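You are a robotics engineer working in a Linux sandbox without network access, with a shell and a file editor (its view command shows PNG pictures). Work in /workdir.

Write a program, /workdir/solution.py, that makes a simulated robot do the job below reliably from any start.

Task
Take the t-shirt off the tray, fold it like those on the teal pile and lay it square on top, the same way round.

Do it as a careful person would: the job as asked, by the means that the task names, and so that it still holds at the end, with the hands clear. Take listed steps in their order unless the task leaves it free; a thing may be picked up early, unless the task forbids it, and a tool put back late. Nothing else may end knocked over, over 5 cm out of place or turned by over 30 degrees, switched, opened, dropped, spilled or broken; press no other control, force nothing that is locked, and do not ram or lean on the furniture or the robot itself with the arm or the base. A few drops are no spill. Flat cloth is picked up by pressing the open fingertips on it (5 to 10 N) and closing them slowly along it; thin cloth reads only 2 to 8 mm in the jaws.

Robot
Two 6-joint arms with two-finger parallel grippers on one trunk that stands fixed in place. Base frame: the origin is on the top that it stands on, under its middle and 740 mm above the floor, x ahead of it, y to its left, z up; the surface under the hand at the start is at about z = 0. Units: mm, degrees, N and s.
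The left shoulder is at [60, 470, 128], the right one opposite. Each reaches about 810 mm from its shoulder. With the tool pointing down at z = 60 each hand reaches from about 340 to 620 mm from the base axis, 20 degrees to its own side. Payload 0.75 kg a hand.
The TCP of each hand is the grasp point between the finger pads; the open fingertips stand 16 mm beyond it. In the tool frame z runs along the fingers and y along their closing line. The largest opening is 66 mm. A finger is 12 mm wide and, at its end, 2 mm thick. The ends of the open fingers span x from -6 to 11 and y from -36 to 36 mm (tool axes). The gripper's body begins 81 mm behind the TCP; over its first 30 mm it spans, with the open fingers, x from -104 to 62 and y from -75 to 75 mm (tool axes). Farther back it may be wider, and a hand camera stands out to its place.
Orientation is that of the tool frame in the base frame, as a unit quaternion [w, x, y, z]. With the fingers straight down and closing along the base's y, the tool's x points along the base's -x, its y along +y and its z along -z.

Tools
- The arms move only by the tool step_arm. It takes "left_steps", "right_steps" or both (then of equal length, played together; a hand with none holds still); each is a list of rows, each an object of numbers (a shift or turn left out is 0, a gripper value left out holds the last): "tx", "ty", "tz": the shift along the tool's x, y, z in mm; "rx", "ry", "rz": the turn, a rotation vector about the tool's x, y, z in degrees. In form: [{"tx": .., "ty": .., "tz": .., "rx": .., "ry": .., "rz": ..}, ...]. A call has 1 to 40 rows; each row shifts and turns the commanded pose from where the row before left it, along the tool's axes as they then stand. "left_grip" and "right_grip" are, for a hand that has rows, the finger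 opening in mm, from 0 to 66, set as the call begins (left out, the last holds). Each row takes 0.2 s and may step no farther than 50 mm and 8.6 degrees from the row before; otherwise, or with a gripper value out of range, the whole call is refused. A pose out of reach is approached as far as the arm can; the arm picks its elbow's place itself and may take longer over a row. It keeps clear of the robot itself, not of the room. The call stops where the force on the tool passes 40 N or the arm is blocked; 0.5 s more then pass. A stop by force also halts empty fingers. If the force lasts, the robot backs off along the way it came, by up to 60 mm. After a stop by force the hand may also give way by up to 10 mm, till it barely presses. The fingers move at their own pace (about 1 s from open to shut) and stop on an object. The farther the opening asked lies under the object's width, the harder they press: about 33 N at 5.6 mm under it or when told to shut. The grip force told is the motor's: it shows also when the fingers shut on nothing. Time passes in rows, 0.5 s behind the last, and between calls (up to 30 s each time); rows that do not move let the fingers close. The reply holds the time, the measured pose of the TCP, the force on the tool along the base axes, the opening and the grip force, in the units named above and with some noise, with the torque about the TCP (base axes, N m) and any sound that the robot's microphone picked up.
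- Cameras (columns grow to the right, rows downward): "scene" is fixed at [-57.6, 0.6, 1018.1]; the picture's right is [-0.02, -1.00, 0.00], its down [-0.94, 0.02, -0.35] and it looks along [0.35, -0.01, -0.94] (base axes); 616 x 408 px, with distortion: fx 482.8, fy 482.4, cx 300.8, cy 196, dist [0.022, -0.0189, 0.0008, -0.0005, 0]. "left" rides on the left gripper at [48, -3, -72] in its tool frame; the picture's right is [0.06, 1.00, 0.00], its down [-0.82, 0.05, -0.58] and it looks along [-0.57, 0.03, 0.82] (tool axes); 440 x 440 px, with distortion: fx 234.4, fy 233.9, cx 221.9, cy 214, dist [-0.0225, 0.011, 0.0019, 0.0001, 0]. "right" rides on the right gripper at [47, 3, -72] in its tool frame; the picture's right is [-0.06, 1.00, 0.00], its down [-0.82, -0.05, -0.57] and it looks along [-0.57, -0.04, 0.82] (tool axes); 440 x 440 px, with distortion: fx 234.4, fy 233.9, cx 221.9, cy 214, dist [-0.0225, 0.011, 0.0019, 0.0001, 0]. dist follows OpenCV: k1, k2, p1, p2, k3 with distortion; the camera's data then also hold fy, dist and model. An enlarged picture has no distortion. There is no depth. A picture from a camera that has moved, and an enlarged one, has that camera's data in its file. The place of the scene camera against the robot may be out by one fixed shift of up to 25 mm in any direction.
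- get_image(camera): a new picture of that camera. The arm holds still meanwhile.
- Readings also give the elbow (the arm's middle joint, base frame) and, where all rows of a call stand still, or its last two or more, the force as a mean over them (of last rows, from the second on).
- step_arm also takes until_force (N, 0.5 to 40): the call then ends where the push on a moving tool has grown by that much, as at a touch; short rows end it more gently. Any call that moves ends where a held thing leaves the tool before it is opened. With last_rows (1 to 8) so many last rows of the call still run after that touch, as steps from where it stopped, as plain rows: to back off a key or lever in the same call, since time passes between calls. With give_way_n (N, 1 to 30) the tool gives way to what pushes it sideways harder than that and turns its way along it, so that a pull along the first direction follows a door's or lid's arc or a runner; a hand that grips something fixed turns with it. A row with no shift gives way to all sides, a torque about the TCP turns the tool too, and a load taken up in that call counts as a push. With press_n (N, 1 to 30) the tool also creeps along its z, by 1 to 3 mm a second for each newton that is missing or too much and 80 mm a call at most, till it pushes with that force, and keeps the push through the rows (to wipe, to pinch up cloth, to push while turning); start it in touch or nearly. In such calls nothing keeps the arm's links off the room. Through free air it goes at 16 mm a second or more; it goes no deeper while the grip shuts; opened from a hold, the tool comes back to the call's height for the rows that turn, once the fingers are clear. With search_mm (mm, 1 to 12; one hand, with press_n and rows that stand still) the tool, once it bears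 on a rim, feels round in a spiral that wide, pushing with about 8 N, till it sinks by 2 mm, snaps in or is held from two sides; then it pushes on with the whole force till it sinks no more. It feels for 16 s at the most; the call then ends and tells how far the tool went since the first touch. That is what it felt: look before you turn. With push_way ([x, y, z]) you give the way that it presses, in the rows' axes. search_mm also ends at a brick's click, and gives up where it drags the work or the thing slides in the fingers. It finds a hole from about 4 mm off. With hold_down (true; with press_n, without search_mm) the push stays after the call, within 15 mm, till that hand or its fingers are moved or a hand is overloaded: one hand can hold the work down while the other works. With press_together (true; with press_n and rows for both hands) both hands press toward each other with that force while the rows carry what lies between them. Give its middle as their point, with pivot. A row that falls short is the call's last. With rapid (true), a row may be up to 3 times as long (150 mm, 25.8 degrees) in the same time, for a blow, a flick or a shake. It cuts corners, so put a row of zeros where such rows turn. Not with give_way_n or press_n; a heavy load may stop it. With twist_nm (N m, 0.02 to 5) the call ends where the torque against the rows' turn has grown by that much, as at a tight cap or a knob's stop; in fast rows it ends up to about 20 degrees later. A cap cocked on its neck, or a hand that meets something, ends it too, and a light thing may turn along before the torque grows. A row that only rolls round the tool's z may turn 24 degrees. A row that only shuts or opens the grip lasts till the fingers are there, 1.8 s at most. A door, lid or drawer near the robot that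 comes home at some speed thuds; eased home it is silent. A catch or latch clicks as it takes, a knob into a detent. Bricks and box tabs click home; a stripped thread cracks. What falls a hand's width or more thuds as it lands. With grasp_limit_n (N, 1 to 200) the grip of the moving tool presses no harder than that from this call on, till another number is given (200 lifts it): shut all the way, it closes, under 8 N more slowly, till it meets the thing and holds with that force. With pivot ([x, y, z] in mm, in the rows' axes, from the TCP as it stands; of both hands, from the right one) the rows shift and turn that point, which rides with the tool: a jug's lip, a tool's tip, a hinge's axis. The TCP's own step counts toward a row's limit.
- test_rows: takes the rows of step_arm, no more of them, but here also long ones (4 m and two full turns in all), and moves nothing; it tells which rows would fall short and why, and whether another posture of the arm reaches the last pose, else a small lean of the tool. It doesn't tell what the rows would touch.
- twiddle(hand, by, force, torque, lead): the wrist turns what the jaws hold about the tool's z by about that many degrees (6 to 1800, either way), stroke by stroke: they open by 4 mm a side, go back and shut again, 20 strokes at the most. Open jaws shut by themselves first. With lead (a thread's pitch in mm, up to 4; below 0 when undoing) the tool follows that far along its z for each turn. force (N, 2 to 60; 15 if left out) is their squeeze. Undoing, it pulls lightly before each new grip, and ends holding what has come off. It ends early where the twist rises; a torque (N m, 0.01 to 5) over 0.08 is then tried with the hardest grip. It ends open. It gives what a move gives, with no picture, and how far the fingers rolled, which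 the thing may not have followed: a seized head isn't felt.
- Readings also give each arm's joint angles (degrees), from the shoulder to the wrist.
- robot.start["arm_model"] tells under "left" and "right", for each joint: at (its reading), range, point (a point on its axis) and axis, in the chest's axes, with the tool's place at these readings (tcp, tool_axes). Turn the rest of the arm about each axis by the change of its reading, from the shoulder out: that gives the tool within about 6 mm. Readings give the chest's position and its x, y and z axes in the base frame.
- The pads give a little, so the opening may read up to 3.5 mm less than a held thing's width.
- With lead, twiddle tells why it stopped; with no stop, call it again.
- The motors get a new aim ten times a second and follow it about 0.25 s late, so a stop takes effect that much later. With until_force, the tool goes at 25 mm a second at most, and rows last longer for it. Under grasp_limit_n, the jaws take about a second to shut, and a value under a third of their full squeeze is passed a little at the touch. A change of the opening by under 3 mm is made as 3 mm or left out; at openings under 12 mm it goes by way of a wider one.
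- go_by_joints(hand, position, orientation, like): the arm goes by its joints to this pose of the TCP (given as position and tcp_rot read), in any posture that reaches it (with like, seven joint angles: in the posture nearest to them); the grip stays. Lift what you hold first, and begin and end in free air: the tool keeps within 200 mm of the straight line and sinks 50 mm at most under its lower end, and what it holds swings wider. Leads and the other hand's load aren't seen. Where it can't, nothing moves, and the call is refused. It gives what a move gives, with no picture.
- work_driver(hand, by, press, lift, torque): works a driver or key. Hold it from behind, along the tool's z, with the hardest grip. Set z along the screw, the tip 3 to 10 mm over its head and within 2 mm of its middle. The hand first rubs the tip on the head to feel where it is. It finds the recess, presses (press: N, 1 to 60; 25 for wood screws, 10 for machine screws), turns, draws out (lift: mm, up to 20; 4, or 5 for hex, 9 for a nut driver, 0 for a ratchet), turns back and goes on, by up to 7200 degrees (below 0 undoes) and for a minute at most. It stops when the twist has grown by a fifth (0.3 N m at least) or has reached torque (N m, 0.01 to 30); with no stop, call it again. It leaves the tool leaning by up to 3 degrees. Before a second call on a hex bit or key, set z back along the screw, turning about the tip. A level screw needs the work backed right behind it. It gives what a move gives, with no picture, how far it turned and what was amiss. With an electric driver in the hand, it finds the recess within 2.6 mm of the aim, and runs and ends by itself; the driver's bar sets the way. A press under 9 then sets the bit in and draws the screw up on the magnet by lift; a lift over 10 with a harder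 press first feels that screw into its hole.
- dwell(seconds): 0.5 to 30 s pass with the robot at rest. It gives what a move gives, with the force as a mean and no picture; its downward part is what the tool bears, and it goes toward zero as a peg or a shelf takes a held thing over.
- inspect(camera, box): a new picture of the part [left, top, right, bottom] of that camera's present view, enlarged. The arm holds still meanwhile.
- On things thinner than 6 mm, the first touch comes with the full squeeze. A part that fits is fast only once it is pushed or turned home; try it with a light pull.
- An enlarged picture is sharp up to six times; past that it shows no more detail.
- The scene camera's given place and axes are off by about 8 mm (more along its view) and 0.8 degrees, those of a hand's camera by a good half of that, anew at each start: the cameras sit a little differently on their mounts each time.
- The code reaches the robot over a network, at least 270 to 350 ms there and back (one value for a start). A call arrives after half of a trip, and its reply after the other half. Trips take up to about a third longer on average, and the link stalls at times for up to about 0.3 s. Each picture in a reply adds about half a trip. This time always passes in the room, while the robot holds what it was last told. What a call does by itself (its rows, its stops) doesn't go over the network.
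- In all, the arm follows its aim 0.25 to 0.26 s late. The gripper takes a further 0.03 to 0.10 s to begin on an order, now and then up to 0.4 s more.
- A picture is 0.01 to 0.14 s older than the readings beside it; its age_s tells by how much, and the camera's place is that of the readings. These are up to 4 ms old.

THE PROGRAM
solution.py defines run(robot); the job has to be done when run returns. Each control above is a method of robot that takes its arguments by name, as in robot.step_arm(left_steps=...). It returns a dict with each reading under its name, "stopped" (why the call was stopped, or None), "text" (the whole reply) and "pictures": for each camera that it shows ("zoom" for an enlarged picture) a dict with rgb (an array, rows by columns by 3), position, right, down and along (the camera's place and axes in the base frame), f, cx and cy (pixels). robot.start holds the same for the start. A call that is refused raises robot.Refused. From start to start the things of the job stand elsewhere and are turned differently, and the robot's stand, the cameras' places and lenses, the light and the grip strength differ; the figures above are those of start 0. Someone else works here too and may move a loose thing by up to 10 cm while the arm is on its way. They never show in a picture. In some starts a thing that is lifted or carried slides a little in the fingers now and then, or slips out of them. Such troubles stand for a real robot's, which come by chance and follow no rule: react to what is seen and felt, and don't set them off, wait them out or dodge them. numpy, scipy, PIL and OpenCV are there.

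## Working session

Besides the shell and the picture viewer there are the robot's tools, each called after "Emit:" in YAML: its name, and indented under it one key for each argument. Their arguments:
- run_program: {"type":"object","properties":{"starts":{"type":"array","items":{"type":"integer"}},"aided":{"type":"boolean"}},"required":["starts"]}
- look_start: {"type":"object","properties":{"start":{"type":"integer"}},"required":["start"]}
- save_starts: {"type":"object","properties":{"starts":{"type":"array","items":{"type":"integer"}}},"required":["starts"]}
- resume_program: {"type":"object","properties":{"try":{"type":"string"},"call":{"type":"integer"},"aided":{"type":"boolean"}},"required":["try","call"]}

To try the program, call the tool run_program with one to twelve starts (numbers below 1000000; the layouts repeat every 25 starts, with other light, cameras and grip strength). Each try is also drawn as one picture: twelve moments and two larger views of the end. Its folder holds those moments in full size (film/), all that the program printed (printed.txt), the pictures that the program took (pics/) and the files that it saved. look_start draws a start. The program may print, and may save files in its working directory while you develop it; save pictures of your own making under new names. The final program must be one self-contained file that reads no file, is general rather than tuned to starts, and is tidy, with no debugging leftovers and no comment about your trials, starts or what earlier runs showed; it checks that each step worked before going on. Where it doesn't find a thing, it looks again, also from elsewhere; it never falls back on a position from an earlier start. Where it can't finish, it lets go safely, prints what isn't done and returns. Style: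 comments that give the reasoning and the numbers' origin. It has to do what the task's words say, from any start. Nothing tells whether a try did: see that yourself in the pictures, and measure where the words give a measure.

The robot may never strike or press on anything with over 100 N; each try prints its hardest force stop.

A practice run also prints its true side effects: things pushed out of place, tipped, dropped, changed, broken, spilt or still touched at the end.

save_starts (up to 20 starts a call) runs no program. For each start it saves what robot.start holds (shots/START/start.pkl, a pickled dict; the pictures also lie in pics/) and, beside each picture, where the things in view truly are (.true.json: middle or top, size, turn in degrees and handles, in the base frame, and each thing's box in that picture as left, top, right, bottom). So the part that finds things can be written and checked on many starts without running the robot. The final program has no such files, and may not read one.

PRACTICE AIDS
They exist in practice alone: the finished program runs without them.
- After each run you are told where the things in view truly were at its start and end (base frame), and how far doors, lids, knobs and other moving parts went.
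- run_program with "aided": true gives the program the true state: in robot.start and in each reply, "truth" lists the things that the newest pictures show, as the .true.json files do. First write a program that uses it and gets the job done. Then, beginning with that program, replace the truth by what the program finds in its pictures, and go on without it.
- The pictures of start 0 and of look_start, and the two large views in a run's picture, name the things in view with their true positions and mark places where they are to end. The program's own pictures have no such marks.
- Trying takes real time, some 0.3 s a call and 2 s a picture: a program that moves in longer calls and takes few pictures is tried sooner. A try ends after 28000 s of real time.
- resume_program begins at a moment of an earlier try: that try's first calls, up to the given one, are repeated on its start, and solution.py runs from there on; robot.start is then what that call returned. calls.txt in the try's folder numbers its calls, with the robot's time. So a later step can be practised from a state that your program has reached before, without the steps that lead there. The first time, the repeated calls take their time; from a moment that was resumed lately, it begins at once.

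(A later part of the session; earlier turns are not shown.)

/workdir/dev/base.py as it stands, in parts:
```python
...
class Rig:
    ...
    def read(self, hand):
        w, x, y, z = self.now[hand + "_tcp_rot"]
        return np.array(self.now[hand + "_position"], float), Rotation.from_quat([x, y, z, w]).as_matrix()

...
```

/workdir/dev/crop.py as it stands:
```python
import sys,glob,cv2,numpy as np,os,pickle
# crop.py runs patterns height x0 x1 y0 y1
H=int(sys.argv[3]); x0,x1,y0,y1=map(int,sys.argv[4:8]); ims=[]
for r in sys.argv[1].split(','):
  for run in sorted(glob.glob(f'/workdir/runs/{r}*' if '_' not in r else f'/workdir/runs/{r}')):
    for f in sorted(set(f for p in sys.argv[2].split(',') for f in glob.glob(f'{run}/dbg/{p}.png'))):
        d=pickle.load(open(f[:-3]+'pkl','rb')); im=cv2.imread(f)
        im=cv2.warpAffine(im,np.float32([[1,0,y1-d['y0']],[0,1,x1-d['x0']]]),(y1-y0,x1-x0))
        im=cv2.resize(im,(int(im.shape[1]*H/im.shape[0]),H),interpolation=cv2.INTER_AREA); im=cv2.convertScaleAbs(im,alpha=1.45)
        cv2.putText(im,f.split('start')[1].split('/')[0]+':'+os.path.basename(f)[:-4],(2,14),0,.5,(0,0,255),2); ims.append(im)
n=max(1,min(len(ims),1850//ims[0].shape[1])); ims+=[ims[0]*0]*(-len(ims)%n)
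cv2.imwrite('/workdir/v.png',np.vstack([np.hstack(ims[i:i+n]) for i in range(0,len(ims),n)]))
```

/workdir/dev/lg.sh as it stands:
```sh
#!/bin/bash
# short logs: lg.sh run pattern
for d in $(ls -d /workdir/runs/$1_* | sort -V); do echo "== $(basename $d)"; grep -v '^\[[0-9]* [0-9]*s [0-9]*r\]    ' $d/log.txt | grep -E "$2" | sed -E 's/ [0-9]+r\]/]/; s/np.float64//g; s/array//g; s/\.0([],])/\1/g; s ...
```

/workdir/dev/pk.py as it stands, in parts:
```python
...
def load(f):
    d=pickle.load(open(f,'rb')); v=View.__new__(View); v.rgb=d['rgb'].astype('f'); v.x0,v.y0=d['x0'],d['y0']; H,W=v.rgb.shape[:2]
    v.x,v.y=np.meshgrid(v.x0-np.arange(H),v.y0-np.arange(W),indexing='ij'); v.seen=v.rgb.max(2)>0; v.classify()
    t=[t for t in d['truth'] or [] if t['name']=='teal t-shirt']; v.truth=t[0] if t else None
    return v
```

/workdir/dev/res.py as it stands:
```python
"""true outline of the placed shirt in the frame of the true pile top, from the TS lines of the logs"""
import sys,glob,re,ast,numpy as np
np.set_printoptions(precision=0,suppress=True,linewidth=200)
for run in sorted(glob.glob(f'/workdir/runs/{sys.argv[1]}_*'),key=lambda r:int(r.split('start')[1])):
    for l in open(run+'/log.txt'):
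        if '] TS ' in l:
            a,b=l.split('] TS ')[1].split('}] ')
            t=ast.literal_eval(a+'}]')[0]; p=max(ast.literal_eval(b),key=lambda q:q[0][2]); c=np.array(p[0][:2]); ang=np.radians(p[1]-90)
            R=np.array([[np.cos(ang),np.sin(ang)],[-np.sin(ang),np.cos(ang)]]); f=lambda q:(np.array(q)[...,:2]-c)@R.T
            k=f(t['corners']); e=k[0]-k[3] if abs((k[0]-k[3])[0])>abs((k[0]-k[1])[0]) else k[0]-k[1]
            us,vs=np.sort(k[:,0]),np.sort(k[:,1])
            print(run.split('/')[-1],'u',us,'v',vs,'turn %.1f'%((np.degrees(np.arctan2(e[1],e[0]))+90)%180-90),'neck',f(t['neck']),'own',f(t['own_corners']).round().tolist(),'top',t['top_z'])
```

Emit:
run_program:
  starts: [148,149,150,151,152,153,154,155,156,157,158,159]
  aided: true

```text
start 148: the program ran to its end; ended at 466 s after 184 calls; force stops 0; side effects: none; picture: runs/036_start148/film.png
truly, at the start (base frame, mm): teal t-shirt middle [279.0, -197.0, 32.0], its own corners (two of the hem, then the upper outer ends) [[384.0, -238.0, 6.0], [276.0, -136.0, 5.0], [278.0, -155.0, 24.0], [321.0, -275.0, 5.0]], the middle of its top edge [209.0, -182.0, 9.0], 21% lying open; folded teal t-shirt middle [321.0, 583.0, 31.0], turned 91.0 degrees; folded teal t-shirt middle [313.0, 578.0, 10.0], turned 89.0 degrees; laundry tray middle [277.0, -197.0, 11.0], turned 95.0 degrees
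truly, at the end (base frame, mm): teal t-shirt middle [358.0, 592.0, 58.0], its own corners (two of the hem, then the upper outer ends) [[242.0, 531.0, 45.0], [296.0, 635.0, 47.0], [298.0, 662.0, 43.0], [340.0, 603.0, 57.0]], the middle of its top edge [227.0, 621.0, 43.0], 28% lying open; laundry tray middle [357.0, -490.0, 11.0], turned 88.0 degrees; folded teal t-shirt middle [341.0, 591.0, 31.0], turned 78.0 degrees; folded teal t-shirt middle [330.0, 591.0, 10.0], turned 81.0 degrees

start 149: the program ran to its end; ended at 499 s after 197 calls; force stops 0; side effects: none; picture: runs/036_start149/film.png
truly, at the start (base frame, mm): teal t-shirt middle [275.0, -197.0, 32.0], its own corners (two of the hem, then the upper outer ends) [[371.0, -256.0, 6.0], [283.0, -137.0, 5.0], [282.0, -156.0, 24.0], [303.0, -282.0, 5.0]], the middle of its top edge [210.0, -170.0, 9.0], 21% lying open; folded teal t-shirt middle [321.0, 583.0, 31.0], turned 91.0 degrees; folded teal t-shirt middle [313.0, 578.0, 10.0], turned 89.0 degrees; laundry tray middle [273.0, -197.0, 11.0], turned 85.0 degrees
truly, at the end (base frame, mm): teal t-shirt middle [341.0, 593.0, 55.0], its own corners (two of the hem, then the upper outer ends) [[226.0, 511.0, 56.0], [258.0, 654.0, 65.0], [295.0, 631.0, 52.0], [275.0, 535.0, 55.0]], the middle of its top edge [219.0, 605.0, 43.0], 29% lying open; laundry tray middle [348.0, -484.0, 11.0], turned 94.0 degrees; folded teal t-shirt middle [325.0, 598.0, 31.0], turned 85.0 degrees; folded teal t-shirt middle [318.0, 589.0, 10.0], turned 86.0 degrees

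start 150: the program ran to its end; ended at 360 s after 129 calls; force stops 0; side effects: none; picture: runs/036_start150/film.png
truly, at the start (base frame, mm): teal t-shirt middle [270.0, -184.0, 32.0], its own corners (two of the hem, then the upper outer ends) [[349.0, -265.0, 6.0], [291.0, -127.0, 5.0], [286.0, -146.0, 24.0], [277.0, -273.0, 5.0]], the middle of its top edge [213.0, -143.0, 9.0], 21% lying open; folded teal t-shirt middle [321.0, 583.0, 31.0], turned 91.0 degrees; folded teal t-shirt middle [313.0, 578.0, 10.0], turned 89.0 degrees; laundry tray middle [268.0, -184.0, 11.0], turned 71.0 degrees
truly, at the end (base frame, mm): teal t-shirt middle [380.0, 12.0, 0.0], its own corners (two of the hem, then the upper outer ends) [[134.0, -155.0, 2.0], [135.0, 178.0, 10.0], [503.0, 254.0, 11.0], [516.0, -234.0, 1.0]], the middle of its top edge [522.0, 23.0, -76.0], 80% lying open; laundry tray middle [354.0, -487.0, 11.0], turned 88.0 degrees; folded teal t-shirt middle [321.0, 583.0, 31.0], turned 91.0 degrees; folded teal t-shirt middle [313.0, 578.0, 10.0], turned 89.0 degrees

start 151: the program ran to its end; ended at 487 s after 189 calls; force stops 0; side effects: club pile was pushed out of place; picture: runs/036_start151/film.png
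truly, at the start (base frame, mm): teal t-shirt middle [311.0, -200.0, 32.0], its own corners (two of the hem, then the upper outer ends) [[416.0, -242.0, 6.0], [308.0, -139.0, 5.0], [311.0, -158.0, 24.0], [353.0, -278.0, 5.0]], the middle of its top edge [242.0, -184.0, 9.0], 21% lying open; folded teal t-shirt middle [321.0, 583.0, 31.0], turned 91.0 degrees; folded teal t-shirt middle [313.0, 578.0, 10.0], turned 89.0 degrees; laundry tray middle [309.0, -200.0, 11.0], turned 95.0 degrees
truly, at the end (base frame, mm): teal t-shirt middle [321.0, 173.0, 55.0], its own corners (two of the hem, then the upper outer ends) [[231.0, 102.0, 47.0], [244.0, 200.0, 51.0], [244.0, 221.0, 51.0], [254.0, 125.0, 54.0]], the middle of its top edge [189.0, 172.0, 42.0], 28% lying open; folded teal t-shirt middle [310.0, 178.0, 31.0], turned 90.0 degrees; folded teal t-shirt middle [304.0, 182.0, 10.0], turned 89.0 degrees; laundry tray middle [372.0, -488.0, 11.0], turned 84.0 degrees

start 152: the program ran to its end; ended at 457 s after 181 calls; force stops 0; side effects: none; picture: runs/036_start152/film.png
truly, at the start (base frame, mm): teal t-shirt middle [306.0, -200.0, 32.0], its own corners (two of the hem, then the upper outer ends) [[391.0, -275.0, 6.0], [323.0, -142.0, 5.0], [319.0, -161.0, 24.0], [319.0, -288.0, 5.0]], the middle of its top edge [245.0, -163.0, 9.0], 21% lying open; folded teal t-shirt middle [321.0, 583.0, 31.0], turned 91.0 degrees; folded teal t-shirt middle [313.0, 578.0, 10.0], turned 89.0 degrees; laundry tray middle [304.0, -200.0, 11.0], turned 75.0 degrees
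truly, at the end (base frame, mm): teal t-shirt middle [319.0, 592.0, 56.0], its own corners (two of the hem, then the upper outer ends) [[225.0, 520.0, 45.0], [241.0, 640.0, 46.0], [241.0, 655.0, 46.0], [256.0, 562.0, 48.0]], the middle of its top edge [189.0, 587.0, 30.0], 29% lying open; laundry tray middle [340.0, -490.0, 11.0], turned 92.0 degrees; folded teal t-shirt middle [317.0, 593.0, 31.0], turned 90.0 degrees; folded teal t-shirt middle [309.0, 583.0, 10.0], turned 90.0 degrees

start 153: the program ran to its end; ended at 471 s after 188 calls; force stops 1, the hardest at 40 N; side effects: none; picture: runs/036_start153/film.png
truly, at the start (base frame, mm): teal t-shirt middle [271.0, -178.0, 32.0], its own corners (two of the hem, then the upper outer ends) [[347.0, -262.0, 6.0], [294.0, -122.0, 5.0], [288.0, -141.0, 24.0], [274.0, -267.0, 5.0]], the middle of its top edge [215.0, -134.0, 9.0], 21% lying open; folded teal t-shirt middle [321.0, 583.0, 31.0], turned 91.0 degrees; folded teal t-shirt middle [313.0, 578.0, 10.0], turned 89.0 degrees; laundry tray middle [268.0, -178.0, 11.0], turned 69.0 degrees
truly, at the end (base frame, mm): teal t-shirt middle [335.0, 589.0, 55.0], its own corners (two of the hem, then the upper outer ends) [[234.0, 501.0, 43.0], [240.0, 654.0, 46.0], [272.0, 633.0, 59.0], [286.0, 598.0, 49.0]], the middle of its top edge [206.0, 601.0, 42.0], 30% lying open; laundry tray middle [358.0, -488.0, 11.0], turned 88.0 degrees; folded teal t-shirt middle [325.0, 590.0, 31.0], turned 87.0 degrees; folded teal t-shirt middle [315.0, 584.0, 10.0], turned 87.0 degrees

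start 154: the program ran to its end; ended at 352 s after 127 calls; force stops 0; side effects: none; picture: runs/036_start154/film.png
truly, at the start (base frame, mm): teal t-shirt middle [286.0, -138.0, 32.0], its own corners (two of the hem, then the upper outer ends) [[371.0, -212.0, 6.0], [303.0, -80.0, 5.0], [299.0, -99.0, 24.0], [300.0, -226.0, 5.0]], the middle of its top edge [225.0, -101.0, 9.0], 21% lying open; folded teal t-shirt middle [321.0, 583.0, 31.0], turned 91.0 degrees; folded teal t-shirt middle [313.0, 578.0, 10.0], turned 89.0 degrees
truly, at the end (base frame, mm): teal t-shirt middle [301.0, -72.0, 14.0], its own corners (two of the hem, then the upper outer ends) [[133.0, 95.0, 16.0], [445.0, 94.0, 12.0], [499.0, -132.0, 9.0], [125.0, -189.0, 1.0]], the middle of its top edge [297.0, -135.0, 2.0], 53% lying open; laundry tray middle [344.0, -488.0, 11.0], turned 96.0 degrees; folded teal t-shirt middle [321.0, 583.0, 31.0], turned 91.0 degrees; folded teal t-shirt middle [313.0, 578.0, 10.0], turned 89.0 degrees

start 155: the program ran to its end; ended at 443 s after 179 calls; force stops 0; side effects: none; picture: runs/036_start155/film.png
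truly, at the start (base frame, mm): teal t-shirt middle [287.0, -216.0, 32.0], its own corners (two of the hem, then the upper outer ends) [[386.0, -269.0, 6.0], [290.0, -155.0, 5.0], [291.0, -175.0, 24.0], [319.0, -299.0, 5.0]], the middle of its top edge [219.0, -193.0, 9.0], 21% lying open; folded teal t-shirt middle [321.0, 583.0, 31.0], turned 91.0 degrees; folded teal t-shirt middle [313.0, 578.0, 10.0], turned 89.0 degrees; laundry tray middle [284.0, -216.0, 11.0], turned 88.0 degrees
truly, at the end (base frame, mm): teal t-shirt middle [346.0, 581.0, 54.0], its own corners (two of the hem, then the upper outer ends) [[259.0, 482.0, 35.0], [250.0, 636.0, 50.0], [280.0, 625.0, 64.0], [294.0, 551.0, 47.0]], the middle of its top edge [215.0, 587.0, 43.0], 30% lying open; laundry tray middle [362.0, -484.0, 11.0], turned 88.0 degrees; folded teal t-shirt middle [328.0, 588.0, 31.0], turned 84.0 degrees; folded teal t-shirt middle [318.0, 581.0, 10.0], turned 85.0 degrees

start 156: the program ran to its end; ended at 435 s after 178 calls; force stops 0; side effects: none; picture: runs/036_start156/film.png
truly, at the start (base frame, mm): teal t-shirt middle [291.0, -135.0, 32.0], its own corners (two of the hem, then the upper outer ends) [[375.0, -210.0, 6.0], [308.0, -77.0, 5.0], [304.0, -96.0, 24.0], [303.0, -223.0, 5.0]], the middle of its top edge [231.0, -97.0, 9.0], 21% lying open; folded teal t-shirt middle [321.0, 583.0, 31.0], turned 91.0 degrees; folded teal t-shirt middle [313.0, 578.0, 10.0], turned 89.0 degrees; laundry tray middle [288.0, -135.0, 11.0], turned 75.0 degrees
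truly, at the end (base frame, mm): teal t-shirt middle [343.0, 577.0, 55.0], its own corners (two of the hem, then the upper outer ends) [[259.0, 504.0, 59.0], [251.0, 630.0, 48.0], [297.0, 617.0, 64.0], [273.0, 515.0, 59.0]], the middle of its top edge [224.0, 570.0, 43.0], 28% lying open; laundry tray middle [348.0, -489.0, 11.0], turned 93.0 degrees; folded teal t-shirt middle [322.0, 580.0, 31.0], turned 86.0 degrees; folded teal t-shirt middle [313.0, 580.0, 10.0], turned 86.0 degrees

start 157: the program ran to its end; ended at 490 s after 201 calls; force stops 1, the hardest at 40 N; side effects: none; picture: runs/036_start157/film.png
truly, at the start (base frame, mm): teal t-shirt middle [265.0, -204.0, 32.0], its own corners (two of the hem, then the upper outer ends) [[339.0, -289.0, 6.0], [290.0, -148.0, 5.0], [284.0, -167.0, 24.0], [266.0, -293.0, 5.0]], the middle of its top edge [211.0, -158.0, 9.0], 21% lying open; folded teal t-shirt middle [321.0, 583.0, 31.0], turned 91.0 degrees; folded teal t-shirt middle [313.0, 578.0, 10.0], turned 89.0 degrees; laundry tray middle [263.0, -203.0, 11.0], turned 67.0 degrees
truly, at the end (base frame, mm): teal t-shirt middle [342.0, 589.0, 53.0], its own corners (two of the hem, then the upper outer ends) [[253.0, 521.0, 49.0], [266.0, 671.0, 48.0], [305.0, 589.0, 55.0], [266.0, 557.0, 47.0]], the middle of its top edge [212.0, 604.0, 31.0], 31% lying open; laundry tray middle [356.0, -491.0, 11.0], turned 91.0 degrees; folded teal t-shirt middle [328.0, 585.0, 10.0], turned 86.0 degrees

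start 158: the program ran to its end; ended at 476 s after 188 calls; force stops 0; side effects: none; picture: runs/036_start158/film.png
truly, at the start (base frame, mm): teal t-shirt middle [284.0, -135.0, 32.0], its own corners (two of the hem, then the upper outer ends) [[394.0, -162.0, 6.0], [272.0, -76.0, 5.0], [277.0, -95.0, 24.0], [337.0, -207.0, 5.0]], the middle of its top edge [213.0, -131.0, 9.0], 21% lying open; folded teal t-shirt middle [321.0, 583.0, 31.0], turned 91.0 degrees; folded teal t-shirt middle [313.0, 578.0, 10.0], turned 89.0 degrees; laundry tray middle [282.0, -136.0, 11.0], turned 103.0 degrees
truly, at the end (base frame, mm): teal t-shirt middle [356.0, 586.0, 55.0], its own corners (two of the hem, then the upper outer ends) [[250.0, 548.0, 46.0], [256.0, 637.0, 44.0], [307.0, 587.0, 58.0], [319.0, 612.0, 56.0]], the middle of its top edge [227.0, 604.0, 43.0], 28% lying open; laundry tray middle [359.0, -481.0, 11.0], turned 91.0 degrees; folded teal t-shirt middle [340.0, 594.0, 31.0], turned 84.0 degrees; folded teal t-shirt middle [328.0, 588.0, 10.0], turned 86.0 degrees

start 159: the program ran to its end; ended at 349 s after 124 calls; force stops 0; side effects: none; picture: runs/036_start159/film.png
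truly, at the start (base frame, mm): teal t-shirt middle [264.0, -205.0, 32.0], its own corners (two of the hem, then the upper outer ends) [[371.0, -240.0, 6.0], [257.0, -145.0, 5.0], [261.0, -164.0, 24.0], [310.0, -281.0, 5.0]], the middle of its top edge [194.0, -194.0, 9.0], 21% lying open; folded teal t-shirt middle [321.0, 583.0, 31.0], turned 91.0 degrees; folded teal t-shirt middle [313.0, 578.0, 10.0], turned 89.0 degrees; laundry tray middle [262.0, -206.0, 11.0], turned 98.0 degrees
truly, at the end (base frame, mm): teal t-shirt middle [394.0, -11.0, 7.0], its own corners (two of the hem, then the upper outer ends) [[181.0, 180.0, 2.0], [151.0, -139.0, 2.0], [507.0, -255.0, 31.0], [493.0, 220.0, 8.0]], the middle of its top edge [447.0, -32.0, 2.0], 73% lying open; laundry tray middle [362.0, -485.0, 11.0], turned 88.0 degrees; folded teal t-shirt middle [321.0, 583.0, 31.0], turned 91.0 degrees; folded teal t-shirt middle [313.0, 578.0, 10.0], turned 89.0 degrees
```

```bash
cd /workdir; dev/lg.sh 036 'TROUBLE|strip|packet|judge|GOOD|Error|laid|held \[' 150 | grep -v '^$'; python3 dev/res.py 036; python3 dev/crop.py 036 '*placed' 330 150 500 0 340
```

```text
== 036_start148
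[84 212s] laid [557.9 -54.1] -179.8 [467.3 479. 484.6] 337 222 5
[125 305s] strip [[-104, 94], [-105, 97], [-98, 98], [-91, 84], [-81, 72]] [198. 202. 196. 175. 153.1]
[135 337s] packet [429. -54.5] 0.0 [240. 209.] fill 0.8 fold [246. 249. 239.] edges [[-102, 93], [-105, 97], [-105, 100]]
[162 405s] held [20.4 -5.3] 13.6 [-108.9 -36.5] 4.0
[166 419s] held [22.3 4.9] 5.4 [-110.1 -7.5] -3.0
[170 428s] judge collar [-113. 7.9] slant -1.7 spacing 55.9 [-117.1 -102.4] [133.5 108.9]
[170 428s] GOOD
== 036_start149
[82 208s] laid [560.4 -60.2] 179.4 [471.9 480.4 481. ] 335 207 3
[102 267s] laid [560.3 -54.1] 180.0 [472.4 474.3 478.2] 344 218 1
[141 356s] strip [[-102, 105], [-107, 107], [-106, 108], [-102, 104], [-92, 93]] [207. 214. 214. 206. 185.]
[151 386s] packet [432.2 -52.7] -0.4 [238.7 220.1] fill 0.9 fold [243. 247. 240.] edges [[-99, 107], [-106, 107], [-110, 107]]
[178 451s] held [23.8 2.7] 4.2 [-108.9 -7. ] 4.0
[182 460s] judge collar [-105.9 -4. ] slant 2.5 spacing 58.0 [-114.5 -118.5] [133.5 108.5]
[182 460s] GOOD
== 036_start150
[61 138s] TROUBLE spread_out nothing in the fingers
[109 286s] laid [ 529.5 -117.4] 172.0 [460.4 461. 441.3] 296 179 7
 if j.now['clock']>345: raise RuntimeError('late')
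RuntimeError: late
== 036_start151
[83 206s] laid [558.5 -69.2] 179.4 [471.9 477.5 479.2] 335 214 2
[103 269s] laid [555.3 -59.1] -179.7 [472.6 469.3 473. ] 339 214 3
[143 359s] strip [[-94, 102], [-100, 105], [-100, 106], [-90, 99], [-78, 91]] [196. 205.1 206.1 189. 169. ]
[153 390s] packet [426. -64.5] 0.0 [236. 211.] fill 0.9 fold [244. 247. 241.] edges [[-97, 97], [-101, 104], [-101, 107]]
[180 460s] held [11. 2.1] 5.7 [-121.3 -11.2] 4.0
[184 474s] held [12.8 1.3] 3.3 [-119.9 -6.4] 1.1
[188 484s] judge collar [-121. -8.] slant 3.7 spacing 57.1 [-119.5 -105.6] [133.8 99.8]
[188 484s] GOOD
== 036_start152
[82 202s] laid [563.6 -58.8] 179.7 [473.4 475.6 470.9] 346 227 2
[121 292s] strip [[-100, 106], [-103, 105], [-102, 101], [-99, 95], [-90, 88]] [206. 208. 203. 194. 178.]
[130 326s] packet [433. -61.3] -1.0 [238. 213.2] fill 0.9 fold [244. 250. 245.] edges [[-99, 104], [-103, 104], [-104, 105]]
[157 392s] held [ 6.3 -5.2] 7.6 [-125.6 -22.7] 4.0
[161 406s] held [6.3 2.6] 1.5 [-126.6 -1. ] -1.9
[165 415s] judge collar [-126.8 -8.7] slant 4.4 spacing 58.9 [-133.3 -113.4] [129.2 108.2]
[165 415s] TROUBLE fold_and_stack the shirt does not lie square on the pile
== 036_start153
[83 200s] laid [556.1 -64.8] 178.6 [475.8 480.4 484.1] 348 225 0
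[120 289s] strip [[-104, 105], [-108, 103], [-108, 107], [-101, 113], [-89, 101]] [209.1 211.3 215.4 213.3 189.2]
[129 322s] packet [422.9 -65.4] -3.6 [240.6 222.1] fill 0.9 fold [247. 253. 248.] edges [[-100, 104], [-105, 109], [-110, 111]]
[141 354s] TROUBLE fetch_pile stopped in row 32 (left hand): the force on the tool passed its limit at 40 N (the readings are from after the stop); th
[170 419s] held [16.1 -0.7] 2.6 [-116.8 -6.8] 4.0
[174 433s] judge collar [-116.2 -4. ] slant 1.7 spacing 56.9 [-119.9 -120.9] [133.3 111.7]
[174 433s] GOOD
== 036_start154
[68 157s] TROUBLE spread_out stopped in row 5 (right hand): the held thing left the tool; the commanded pose is now the measured one
 if j.now['clock']>345: raise RuntimeError('late')
RuntimeError: late
== 036_start155
[84 206s] laid [564.1 -54.1] 179.8 [483.7 485.1 486.6] 346 232 3
[123 294s] strip [[-101, 106], [-102, 106], [-101, 103], [-99, 93], [-90, 86]] [207. 207.1 204. 192. 176.1]
[132 327s] packet [430.5 -57. ] 0.0 [237. 214.] fill 0.9 fold [243. 252. 244.] edges [[-102, 103], [-104, 107], [-102, 110]]
[159 393s] held [26.7 -2.2] 2.4 [-106.1 -7.8] 4.0
[163 403s] judge collar [-106.2 -15.2] slant 5.0 spacing 56.1 [-119. -127.5] [143. 102.5]
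[163 403s] TROUBLE fold_and_stack the shirt does not lie square on the pile
== 036_start156
[83 206s] laid [564.3 -40.4] -179.1 [480.1 477.4 480.7] 347 214 0
[124 295s] strip [[-97, 105], [-100, 107], [-100, 108], [-94, 100], [-79, 89]] [202. 207.3 208.1 194.1 168. ]
[133 324s] packet [436.5 -47.1] 1.7 [242.7 214.3] fill 0.9 fold [244. 249. 241.] edges [[-100, 102], [-102, 106], [-102, 111]]
[160 389s] held [26. 0.3] -1.8 [-106.9 4.4] 4.0
[164 398s] judge collar [-100. -10.4] slant 3.4 spacing 57.0 [-118.6 -119. ] [136. 106.9]
[164 398s] GOOD
== 036_start157
[83 203s] laid [555.6 -48.7] -179.3 [484.1 486.7 487.2] 342 224 3
[124 296s] strip [[-104, 105], [-103, 105], [-102, 107], [-98, 102], [-87, 93]] [209.1 208.2 208.2 200. 180. ]
[134 324s] packet [422. -50.9] 1.3 [248.5 212.5] fill 0.9 fold [255. 258. 251.] edges [[-102, 104], [-105, 107], [-102, 107]]
[146 355s] TROUBLE fetch_pile stopped in row 31 (left hand): the force on the tool passed its limit at 40 N (the readings are from after the stop); th
[176 424s] held [ 5.6 -3.6] 3.0 [-127.2 -10.5] 4.0
[180 438s] held [ 2.4 -1.1] 1.2 [-130.6 -3.9] 1.3
[184 447s] judge collar [-131.5 -7.9] slant 2.6 spacing 58.5 [-130.5 -119. ] [130.5 106. ]
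[184 447s] TROUBLE fold_and_stack the shirt does not lie square on the pile
== 036_start158
[92 227s] laid [559.6 -54.6] -179.9 [482.3 471.6 486.9] 343 235 1
[129 315s] strip [[-91, 107], [-93, 107], [-92, 105], [-88, 97], [-73, 87]] [198. 200. 197. 185. 160.]
[139 347s] packet [423.5 -63. ] 0.0 [235. 202.] fill 0.9 fold [243. 254. 246.] edges [[-91, 107], [-92, 108], [-91, 107]]
[166 411s] held [28.5 -2.7] 6.6 [-103.6 -17.9] 4.0
[170 425s] held [29.9 0.5] 3.6 [-102.8 -7.8] -0.7
[174 439s] judge collar [-100.9 -0.5] slant 0.6 spacing 55.6 [-115.4 -121. ] [135.3 98.6]
[174 439s] GOOD
== 036_start159
[90 236s] TROUBLE spread_out stopped in row 9 (right hand): the held thing left the tool; the commanded pose is now the measured one
 if j.now['clock']>345: raise RuntimeError('late')
RuntimeError: late
036_start148 u [-110. -101.  113.  128.] v [-98. -87.  89. 114.] turn -6.3 neck [-117.    5.] own [[-84.0, -82.0], [-54.0, 32.0], [-57.0, 60.0], [-4.0, 12.0]] top 82.0
036_start149 u [-104.  -90.  118.  127.] v [-117. -104.   82.  109.] turn 3.5 neck [-106.   -5.] own [[-93.0, -98.0], [-72.0, 47.0], [-34.0, 28.0], [-45.0, -72.0]] top 79.0
036_start151 u [-116. -112.  118.  121.] v [-98. -98.  95.  97.] turn 0.0 neck [-121.   -6.] own [[-79.0, -76.0], [-66.0, 22.0], [-66.0, 43.0], [-56.0, -53.0]] top 77.0
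036_start152 u [-125. -113.  110.  114.] v [-108. -102.   95.  101.] turn 1.6 neck [-128.   -8.] own [[-91.0, -75.0], [-76.0, 46.0], [-76.0, 60.0], [-60.0, -33.0]] top 76.0
036_start153 u [-115. -100.  118.  118.] v [-120. -106.   82.  100.] turn 3.6 neck [-119.    0.] own [[-87.0, -105.0], [-88.0, 56.0], [-56.0, 37.0], [-40.0, 2.0]] top 74.0
036_start155 u [-114.  -83.  116.  141.] v [-121.  -98.   84.  103.] turn 5.9 neck [-111.  -15.] own [[-58.0, -114.0], [-82.0, 37.0], [-52.0, 30.0], [-30.0, -43.0]] top 76.0
036_start156 u [-109.  -81.  123.  133.] v [-117.  -96.   67.  103.] turn 5.8 neck [-98. -17.] own [[-60.0, -81.0], [-73.0, 46.0], [-27.0, 34.0], [-45.0, -70.0]] top 80.0
036_start157 u [-125. -114.  111.  121.] v [-112. -102.   97.  102.] turn 2.4 neck [-128.   -4.] own [[-79.0, -82.0], [-82.0, 68.0], [-34.0, -10.0], [-70.0, -46.0]] top 74.0
036_start158 u [-107. -101.  118.  122.] v [-116. -105.   89.   93.] turn 2.7 neck [-115.   -5.] own [[-85.0, -58.0], [-89.0, 30.0], [-33.0, -13.0], [-24.0, 13.0]] top 81.0
```

View /workdir/v.png

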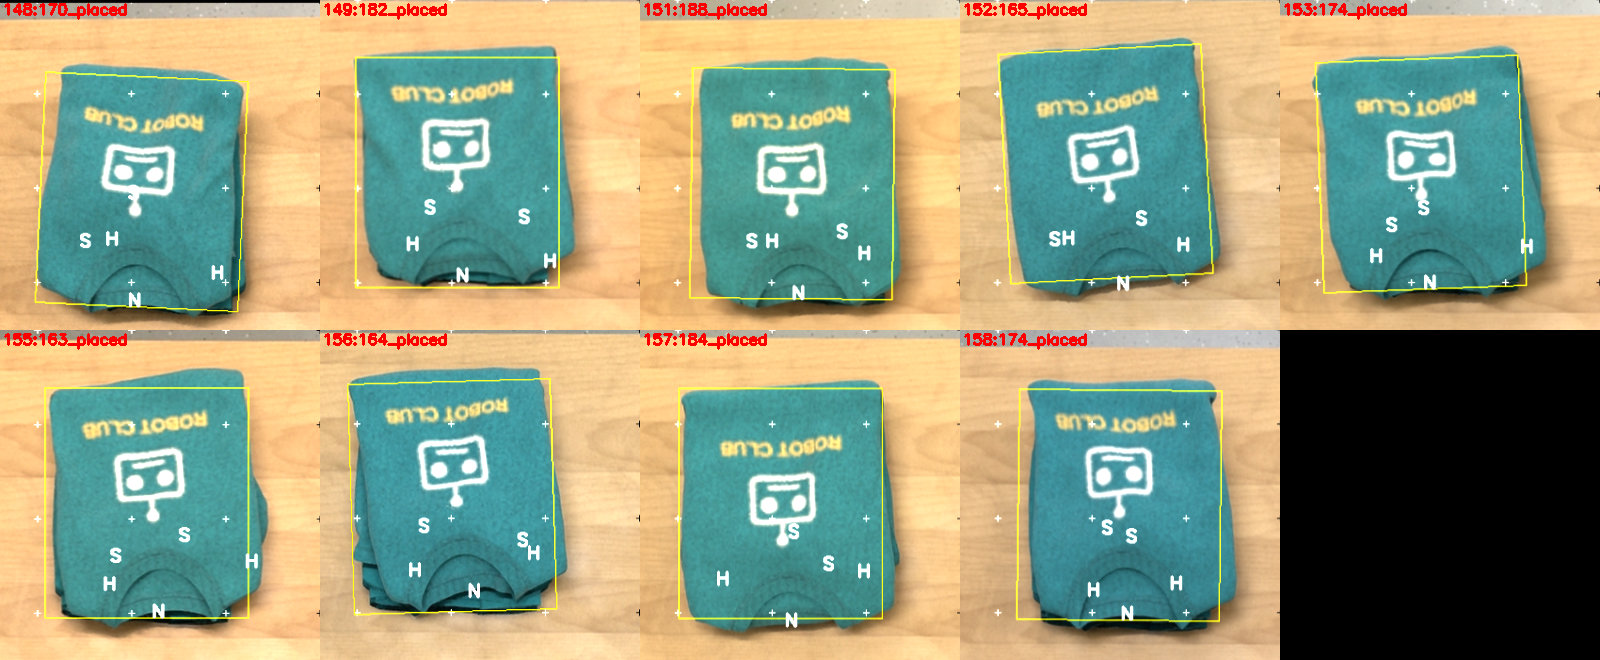

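```bash
cd /workdir; python3 - <<'E'
import glob,re,pickle,numpy as np
np.set_printoptions(precision=0,suppress=True,linewidth=200)
for r in sorted(glob.glob('/workdir/runs/03[1-6]_*')):
    if not glob.glob(r+'/log.txt'): continue
    L=open(r+'/log.txt').read().split('\n')
    ip=[i for i,l in enumerate(L) if re.search(r'\] packet \[',l)]
    if not ip: continue
    i=ip[0]; seg=L[i:i+60]
    stop=[l for l in seg if 'TROUBLE fetch' in l]
    fp=[l for l in seg if 'footprint' in l]
    push=[l for l in seg if re.search(r'l \[3\d\d\.\d* +(2[6-9]\d|3[0-9]\d)\.\d* +-?\d+\.\d* ?\]',l) and float(re.search(r'l \[(.*?)\]',l).group(1).split()[2])<14]
    pk=sorted(glob.glob(r+'/dbg/*_packet.pkl'))
    info=[]
    for f in pk[:2]:
        d=pickle.load(open(f,'rb')); t=[t for t in d['truth'] or [] if t['name']=='teal t-shirt']
        if t: info.append(round(max(c[1] for c in t[0]['corners'])))
    d=pickle.load(open(pk[min(1,len(pk)-1)],'rb')); piles=[(t['centre'][:2],t['yaw']) for t in d['truth'] or [] if 'folded' in t['name']]
    print(r[-12:],'STOP' if stop else '    ',push[0].split(']',1)[1][:48] if push else '',info,piles)
E
grep -A14 '^\[138 ' runs/036_start153/log.txt | cut -c1-260 | head -8; grep -A3 '^\[145 ' runs/036_start157/log.txt | cut -c1-420
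```

```text
031_start113 STOP     l [317.1 342.4   5.3] F[-2.6  0.8  2.6] g66. [48, 48] [([320.0, 185.0], 93.0), ([309.0, 186.0], 92.0)]
031_start114          l [305.9 314.4   5.2] F[-6.3  3.7  1.6] g65. [61, 61] [([304.0, 203.0], 91.0), ([296.0, 201.0], 90.0)]
031_start116          l [309.6 297.7   2.8] F[-4.7  2.8  3.6] g66. [40, 40] [([303.0, 187.0], 90.0), ([295.0, 185.0], 90.0)]
031_start117          l [310.4 310.4   4.2] F[-5.1  2.8  3.4] g66. [55, 55] [([315.0, 202.0], 92.0), ([305.0, 199.0], 92.0)]
031_start118          l [312.  305.3   5.1] F[-5.   4.1  5.1] g66. [59, 59] [([332.0, 199.0], 95.0), ([320.0, 195.0], 93.0)]
031_start120       [52, 51] [([321.0, 583.0], 91.0), ([313.0, 578.0], 89.0)]
031_start121          l [306.7 306.5   5.5] F[-4.9  3.5  3.1] g65. [52, 52] [([328.0, 197.0], 94.0), ([316.0, 194.0], 92.0)]
031_start122       [63] [([321.0, 583.0], 91.0), ([313.0, 578.0], 89.0)]
032_start124 STOP     l [322.6 325.9   7. ] F[ 0.9 -5.6  0.3] g66. [47] [([321.0, 583.0], 91.0), ([313.0, 578.0], 89.0)]
032_start125          l [323.9 290.7   5.6] F[-4.5  3.7  4. ] g66. [39, 39] [([317.0, 179.0], 92.0), ([309.0, 176.0], 91.0)]
032_start126          l [309.8 307.4   3.7] F[-4.7  2.7  4.9] g66. [56, 56] [([307.0, 202.0], 89.0), ([301.0, 201.0], 89.0)]
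032_start127 STOP     l [319.3 303.3   5.6] F[-6.1  3.3  8.2] g65. [48, 48] [([320.0, 194.0], 93.0), ([309.0, 192.0], 92.0)]
032_start128          l [312.9 303.2   6.5] F[-6.8 13.1 12.4] g65. [50, 50] [([312.0, 193.0], 93.0), ([301.0, 191.0], 92.0)]
032_start129          l [318.8 315.    7.1] F[-10.5  19.2  20.3] g [62, 62] [([320.0, 208.0], 95.0), ([309.0, 204.0], 93.0)]
032_start130          l [315.9 308.7   6.2] F[-4.5  2.5  7.5] g65. [51, 51] [([309.0, 205.0], 92.0), ([299.0, 202.0], 91.0)]
032_start131          l [313.8 296.1   5.9] F[-5.6  3.6  1.5] g65. [39, 39] [([312.0, 187.0], 91.0), ([303.0, 185.0], 91.0)]
032_start132          l [311.2 308.6   5.4] F[-5.7  4.   3.9] g65. [45, 45] [([315.0, 200.0], 92.0), ([304.0, 197.0], 92.0)]
032_start133          l [314.  301.3   4.5] F[-6.5  3.1  2.4] g66. [58, 58] [([313.0, 197.0], 91.0), ([305.0, 195.0], 90.0)]
032_start134          l [307.1 315.3   7. ] F[-5.5  3.7  2.9] g65. [52, 52] [([306.0, 208.0], 91.0), ([298.0, 206.0], 90.0)]
032_start135          l [315.  295.2   4.3] F[-5.3  2.7  5.7] g66. [48, 48] [([322.0, 190.0], 92.0), ([311.0, 188.0], 91.0)]
033_start128          l [311.9 309.9   4.2] F[-5.8  3.8  2.5] g65. [52, 52] [([313.0, 195.0], 92.0), ([305.0, 199.0], 91.0)]
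034_start128       [47] [([321.0, 583.0], 91.0), ([313.0, 578.0], 89.0)]
035_start137          l [305.2 309.7   5.3] F[-6.3  5.6  5.3] g65. [58, 58] [([312.0, 199.0], 90.0), ([305.0, 203.0], 90.0)]
035_start139 STOP     l [309.  336.    1.8] F[ 0.7 -1.9 -0.8] g66. [40, 40] [([312.0, 174.0], 90.0), ([306.0, 177.0], 90.0)]
035_start140          l [310.7 290.3   2.2] F[-5.2  7.6  7.5] g65. [40, 40] [([315.0, 173.0], 93.0), ([305.0, 176.0], 92.0)]
035_start141          l [316.2 297.7   2.8] F[-4.9  4.2  1.6] g66. [46, 46] [([310.0, 181.0], 91.0), ([303.0, 184.0], 91.0)]
035_start142          l [307.6 335.6   2.7] F[-5.8  3.9  1.2] g66. [82, 82] [([316.0, 218.0], 92.0), ([307.0, 220.0], 92.0)]
035_start143          l [313.8 303.7   4.2] F[-6.5  8.5  6.3] g65. [40, 40] [([332.0, 192.0], 97.0), ([319.0, 193.0], 95.0)]
035_start144          l [304.  320.4   3.3] F[-5.6  4.8  3.4] g66. [72, 72] [([322.0, 204.0], 95.0), ([310.0, 206.0], 93.0)]
035_start145          l [313.4 301.8   3.8] F[-6.1  6.6  4.4] g66. [54, 54] [([319.0, 186.0], 95.0), ([307.0, 187.0], 94.0)]
035_start146          l [302.4 289.1   2.9] F[-5.2  4.8  0.7] g66. [38, 38] [([323.0, 171.0], 96.0), ([310.0, 172.0], 94.0)]
035_start147 STOP     l [315.9 306.4   5.3] F[ 4.6 -9.   2.1] g66. [34, 34] [([318.0, 176.0], 91.0), ([310.0, 178.0], 91.0)]
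036_start148          l [308.3 298.5   4.8] F[-4.9  3.5  1.2] g65. [41, 41] [([298.0, 186.0], 87.0), ([294.0, 192.0], 87.0)]
036_start149          l [314.5 304.5   5.8] F[-5.8  5.2  3.5] g66. [62, 62] [([314.0, 196.0], 91.0), ([306.0, 200.0], 90.0)]
036_start151          l [307.1 289.1   7. ] F[-5.   3.4  1. ] g65. [41, 41] [([310.0, 178.0], 90.0), ([304.0, 182.0], 89.0)]
036_start152          l [318.7 297.9   4.4] F[-8.7 13.8 13.8] g65. [45, 45] [([325.0, 184.0], 94.0), ([313.0, 185.0], 94.0)]
036_start153 STOP     l [314.1 339.5   2.6] F[ 3.5 -1.9  1. ] g65. [41, 41] [([319.0, 187.0], 93.0), ([308.0, 190.0], 92.0)]
036_start155          l [320.1 296.2   4.7] F[-5.1  4.6  3.4] g66. [52, 52] [([313.0, 187.0], 90.0), ([307.0, 191.0], 90.0)]
036_start156          l [321.6 311.8   6. ] F[-5.3  3.1  1.8] g66. [51, 51] [([320.0, 197.0], 92.0), ([310.0, 200.0], 91.0)]
036_start157 STOP     l [315.6 339.1   2.2] F[ 2.  -1.2 -1.3] g65. [47, 47] [([320.0, 188.0], 92.0), ([311.0, 192.0], 92.0)]
036_start158          l [316.6 284.1   8.8] F[-5.5  4.2  1. ] g65. [34, 34] [([314.0, 172.0], 92.0), ([306.0, 175.0], 91.0)]
[138 342s 1537r]    l [320.3 740.   11.8] F[0.4 0.6 3.5] g65.9/0
[139 345s 1538r]    l [319.9 740.1   4.3] F[0.8 1.3 3.5] g65.9/0
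[140 346s 1539r]    l [319.7 739.8   0.8] F[-1.5  0.3  7.1] g65.9/0
[141 354s 1544r]    l [314.1 339.5   2.6] F[ 3.5 -1.9  1. ] g65.9/0 stops so far: 1, the hardest at 40 N stopped in row 32 (left hand): the force on the tool passed its limit at 40 N (the readings are from after the stop); the commanded pose is now the measure
[141 354s 1544r] TROUBLE fetch_pile stopped in row 32 (left hand): the force on the tool passed its limit at 40 N (the readings are from after the stop); the commanded pose is now the measured one
[142 355s 1545r]    l [313.8 339.8   2.5] F[ 1.6 -0.2  1.8] g40.0/0 r [ 299.5 -539.   235.4] F[ 1.1 -0.5  0.4] g39.4/0 stops so far: 1, the hardest at 40 N
[143 359s 1547r]    l [296.6 539.3 237.5] F[-5.8 -1.8 -5.6] g40.0/0 r [ 299.5 -538.9  235.3] F[-0.8 -1.6  0.4] g39.4/0 stops so far: 1, the hardest at 40 N
[145 362s 1548r]    l [169.3 401.6 320.2] F[ 2.6  0.7 -4.4] g65.9/0 stops so far: 1, the hardest at 40 N
[145 348s 1531r]    l [316.1 745.6   1. ] F[1.3 2.  4.6] g65.9/0
[146 355s 1537r]    l [315.6 339.1   2.2] F[ 2.  -1.2 -1.3] g65.9/0 stops so far: 1, the hardest at 40 N stopped in row 31 (left hand): the force on the tool passed its limit at 40 N (the readings are from after the stop); the commanded pose is now the measured one
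[146 355s 1537r] TROUBLE fetch_pile stopped in row 31 (left hand): the force on the tool passed its limit at 40 N (the readings are from after the stop); the commanded pose is now the measured one
[147 357s 1537r]    l [315.6 339.6   2.2] F[ 2.4 -1.9 -1.3] g40.0/0 r [ 301.5 -534.9  235.5] F[2.3 0.3 0.3] g39.7/0 stops so far: 1, the hardest at 40 N
```

```bash
cd /workdir; for k in 148 149 152 153 155 156; do echo == $k; grep PEEK runs/036_start$k/log.txt | sed -E "s/^\[[^]]*\] PEEK //; s/'lies_open.*//; s/ +/ /g" | cut -c1-220; done; python3 - <<'E'
import glob,cv2,numpy as np
ims=[]
for k in (149,153,155,156):
    ims.append(np.hstack([cv2.convertScaleAbs(cv2.resize(cv2.imread(f),(400,330)),alpha=1.3) for f in sorted(glob.glob(f'/workdir/runs/036_start{k}/dbg/*.jpg'))]))
cv2.imwrite('/workdir/v.png',np.vstack(ims))
E
```

```text
== 148
lifted [403.2 18. 313.8] [ 399.1 -122.2 330.4] {'own_corners': [[409, -129, 121], [420, -59, 130], [412, -19, 140], [407, -49, 225]], 'neck': [366, -85, 101], 
across [150.2 252. 349.5] [155. 106.9 340.3] {'own_corners': [[158, 126, 132], [164, 198, 160], [151, 237, 174], [153, 198, 250]], 'neck': [116, 181, 121], 
low [148.5 254.6 302.7] [155.4 114. 280.2] {'own_corners': [[160, 133, 70], [176, 209, 112], [153, 246, 127], [158, 207, 192]], 'neck': [125, 203, 66], 
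== 149
lifted [406.1 16.7 306.6] [ 400.3 -125.7 332.8] {'own_corners': [[414, -141, 120], [413, -22, 110], [416, -35, 177], [406, -118, 171]], 'neck': [392, -74, 101], 
across [168.7 247.7 345.5] [176.2 103.1 339. ] {'own_corners': [[182, 122, 125], [174, 232, 143], [175, 213, 206], [175, 135, 180]], 'neck': [151, 192, 121], 
low [168.6 250.4 299.7] [177.4 105.3 287.5] {'own_corners': [[184, 114, 73], [178, 236, 97], [177, 215, 161], [178, 129, 126]], 'neck': [158, 197, 73], 
== 152
lifted [409.9 9.1 310.2] [ 406.5 -132.3 330.7] {'own_corners': [[417, -132, 123], [429, -48, 113], [407, -30, 128], [412, -95, 161]], 'neck': [365, -96, 90], 
across [175.5 231.1 349.8] [188.2 87.1 336.9] {'own_corners': [[191, 119, 129], [182, 197, 147], [165, 216, 166], [180, 151, 171]], 'neck': [145, 171, 106], 
low [174. 234.1 304.5] [190.3 91.6 281.8] {'own_corners': [[198, 118, 72], [187, 207, 101], [170, 224, 119], [188, 150, 114]], 'neck': [156, 186, 55], 
== 153
lifted [393.6 9.5 309.1] [ 389.8 -133.9 332.8] {'own_corners': [[411, -164, 119], [408, -16, 107], [399, -30, 154], [413, -53, 167]], 'neck': [382, -75, 91], 
across [164.9 237.8 344.7] [180. 93.4 341.7] {'own_corners': [[199, 96, 124], [180, 234, 141], [172, 214, 186], [185, 198, 188]], 'neck': [146, 190, 115], 
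low [163. 240. 299.3] [181.7 99.9 280.2] {'own_corners': [[200, 94, 62], [180, 239, 96], [170, 218, 141], [180, 212, 133]], 'neck': [135, 209, 69], 
== 155
lifted [408.6 11.2 307.6] [ 403.8 -132.3 333.3] {'own_corners': [[434, -158, 126], [416, -26, 100], [402, -26, 148], [409, -82, 181]], 'neck': [389, -77, 95], 
across [168.3 237.8 347.9] [173.6 91.1 341. ] {'own_corners': [[195, 93, 128], [172, 229, 138], [159, 223, 185], [170, 166, 195]], 'neck': [149, 193, 119], 
low [165.6 239.6 302.2] [176.1 97.7 280.3] {'own_corners': [[200, 86, 67], [172, 235, 92], [159, 229, 139], [181, 164, 131]], 'neck': [150, 210, 69], 
== 156
lifted [411.3 19.9 309.4] [ 404.8 -124. 332.7] {'own_corners': [[423, -118, 118], [423, -14, 113], [413, -20, 174], [415, -123, 162]], 'neck': [395, -73, 96], 
across [174.7 248.8 348.2] [185.7 104.1 342.8] {'own_corners': [[189, 144, 129], [186, 240, 150], [178, 225, 210], [186, 133, 170]], 'neck': [152, 197, 119], 
low [173.3 250.5 302.4] [186.6 105.3 300.4] {'own_corners': [[194, 138, 84], [190, 240, 104], [181, 226, 164], [191, 128, 126]], 'neck': [163, 193, 74], 
```

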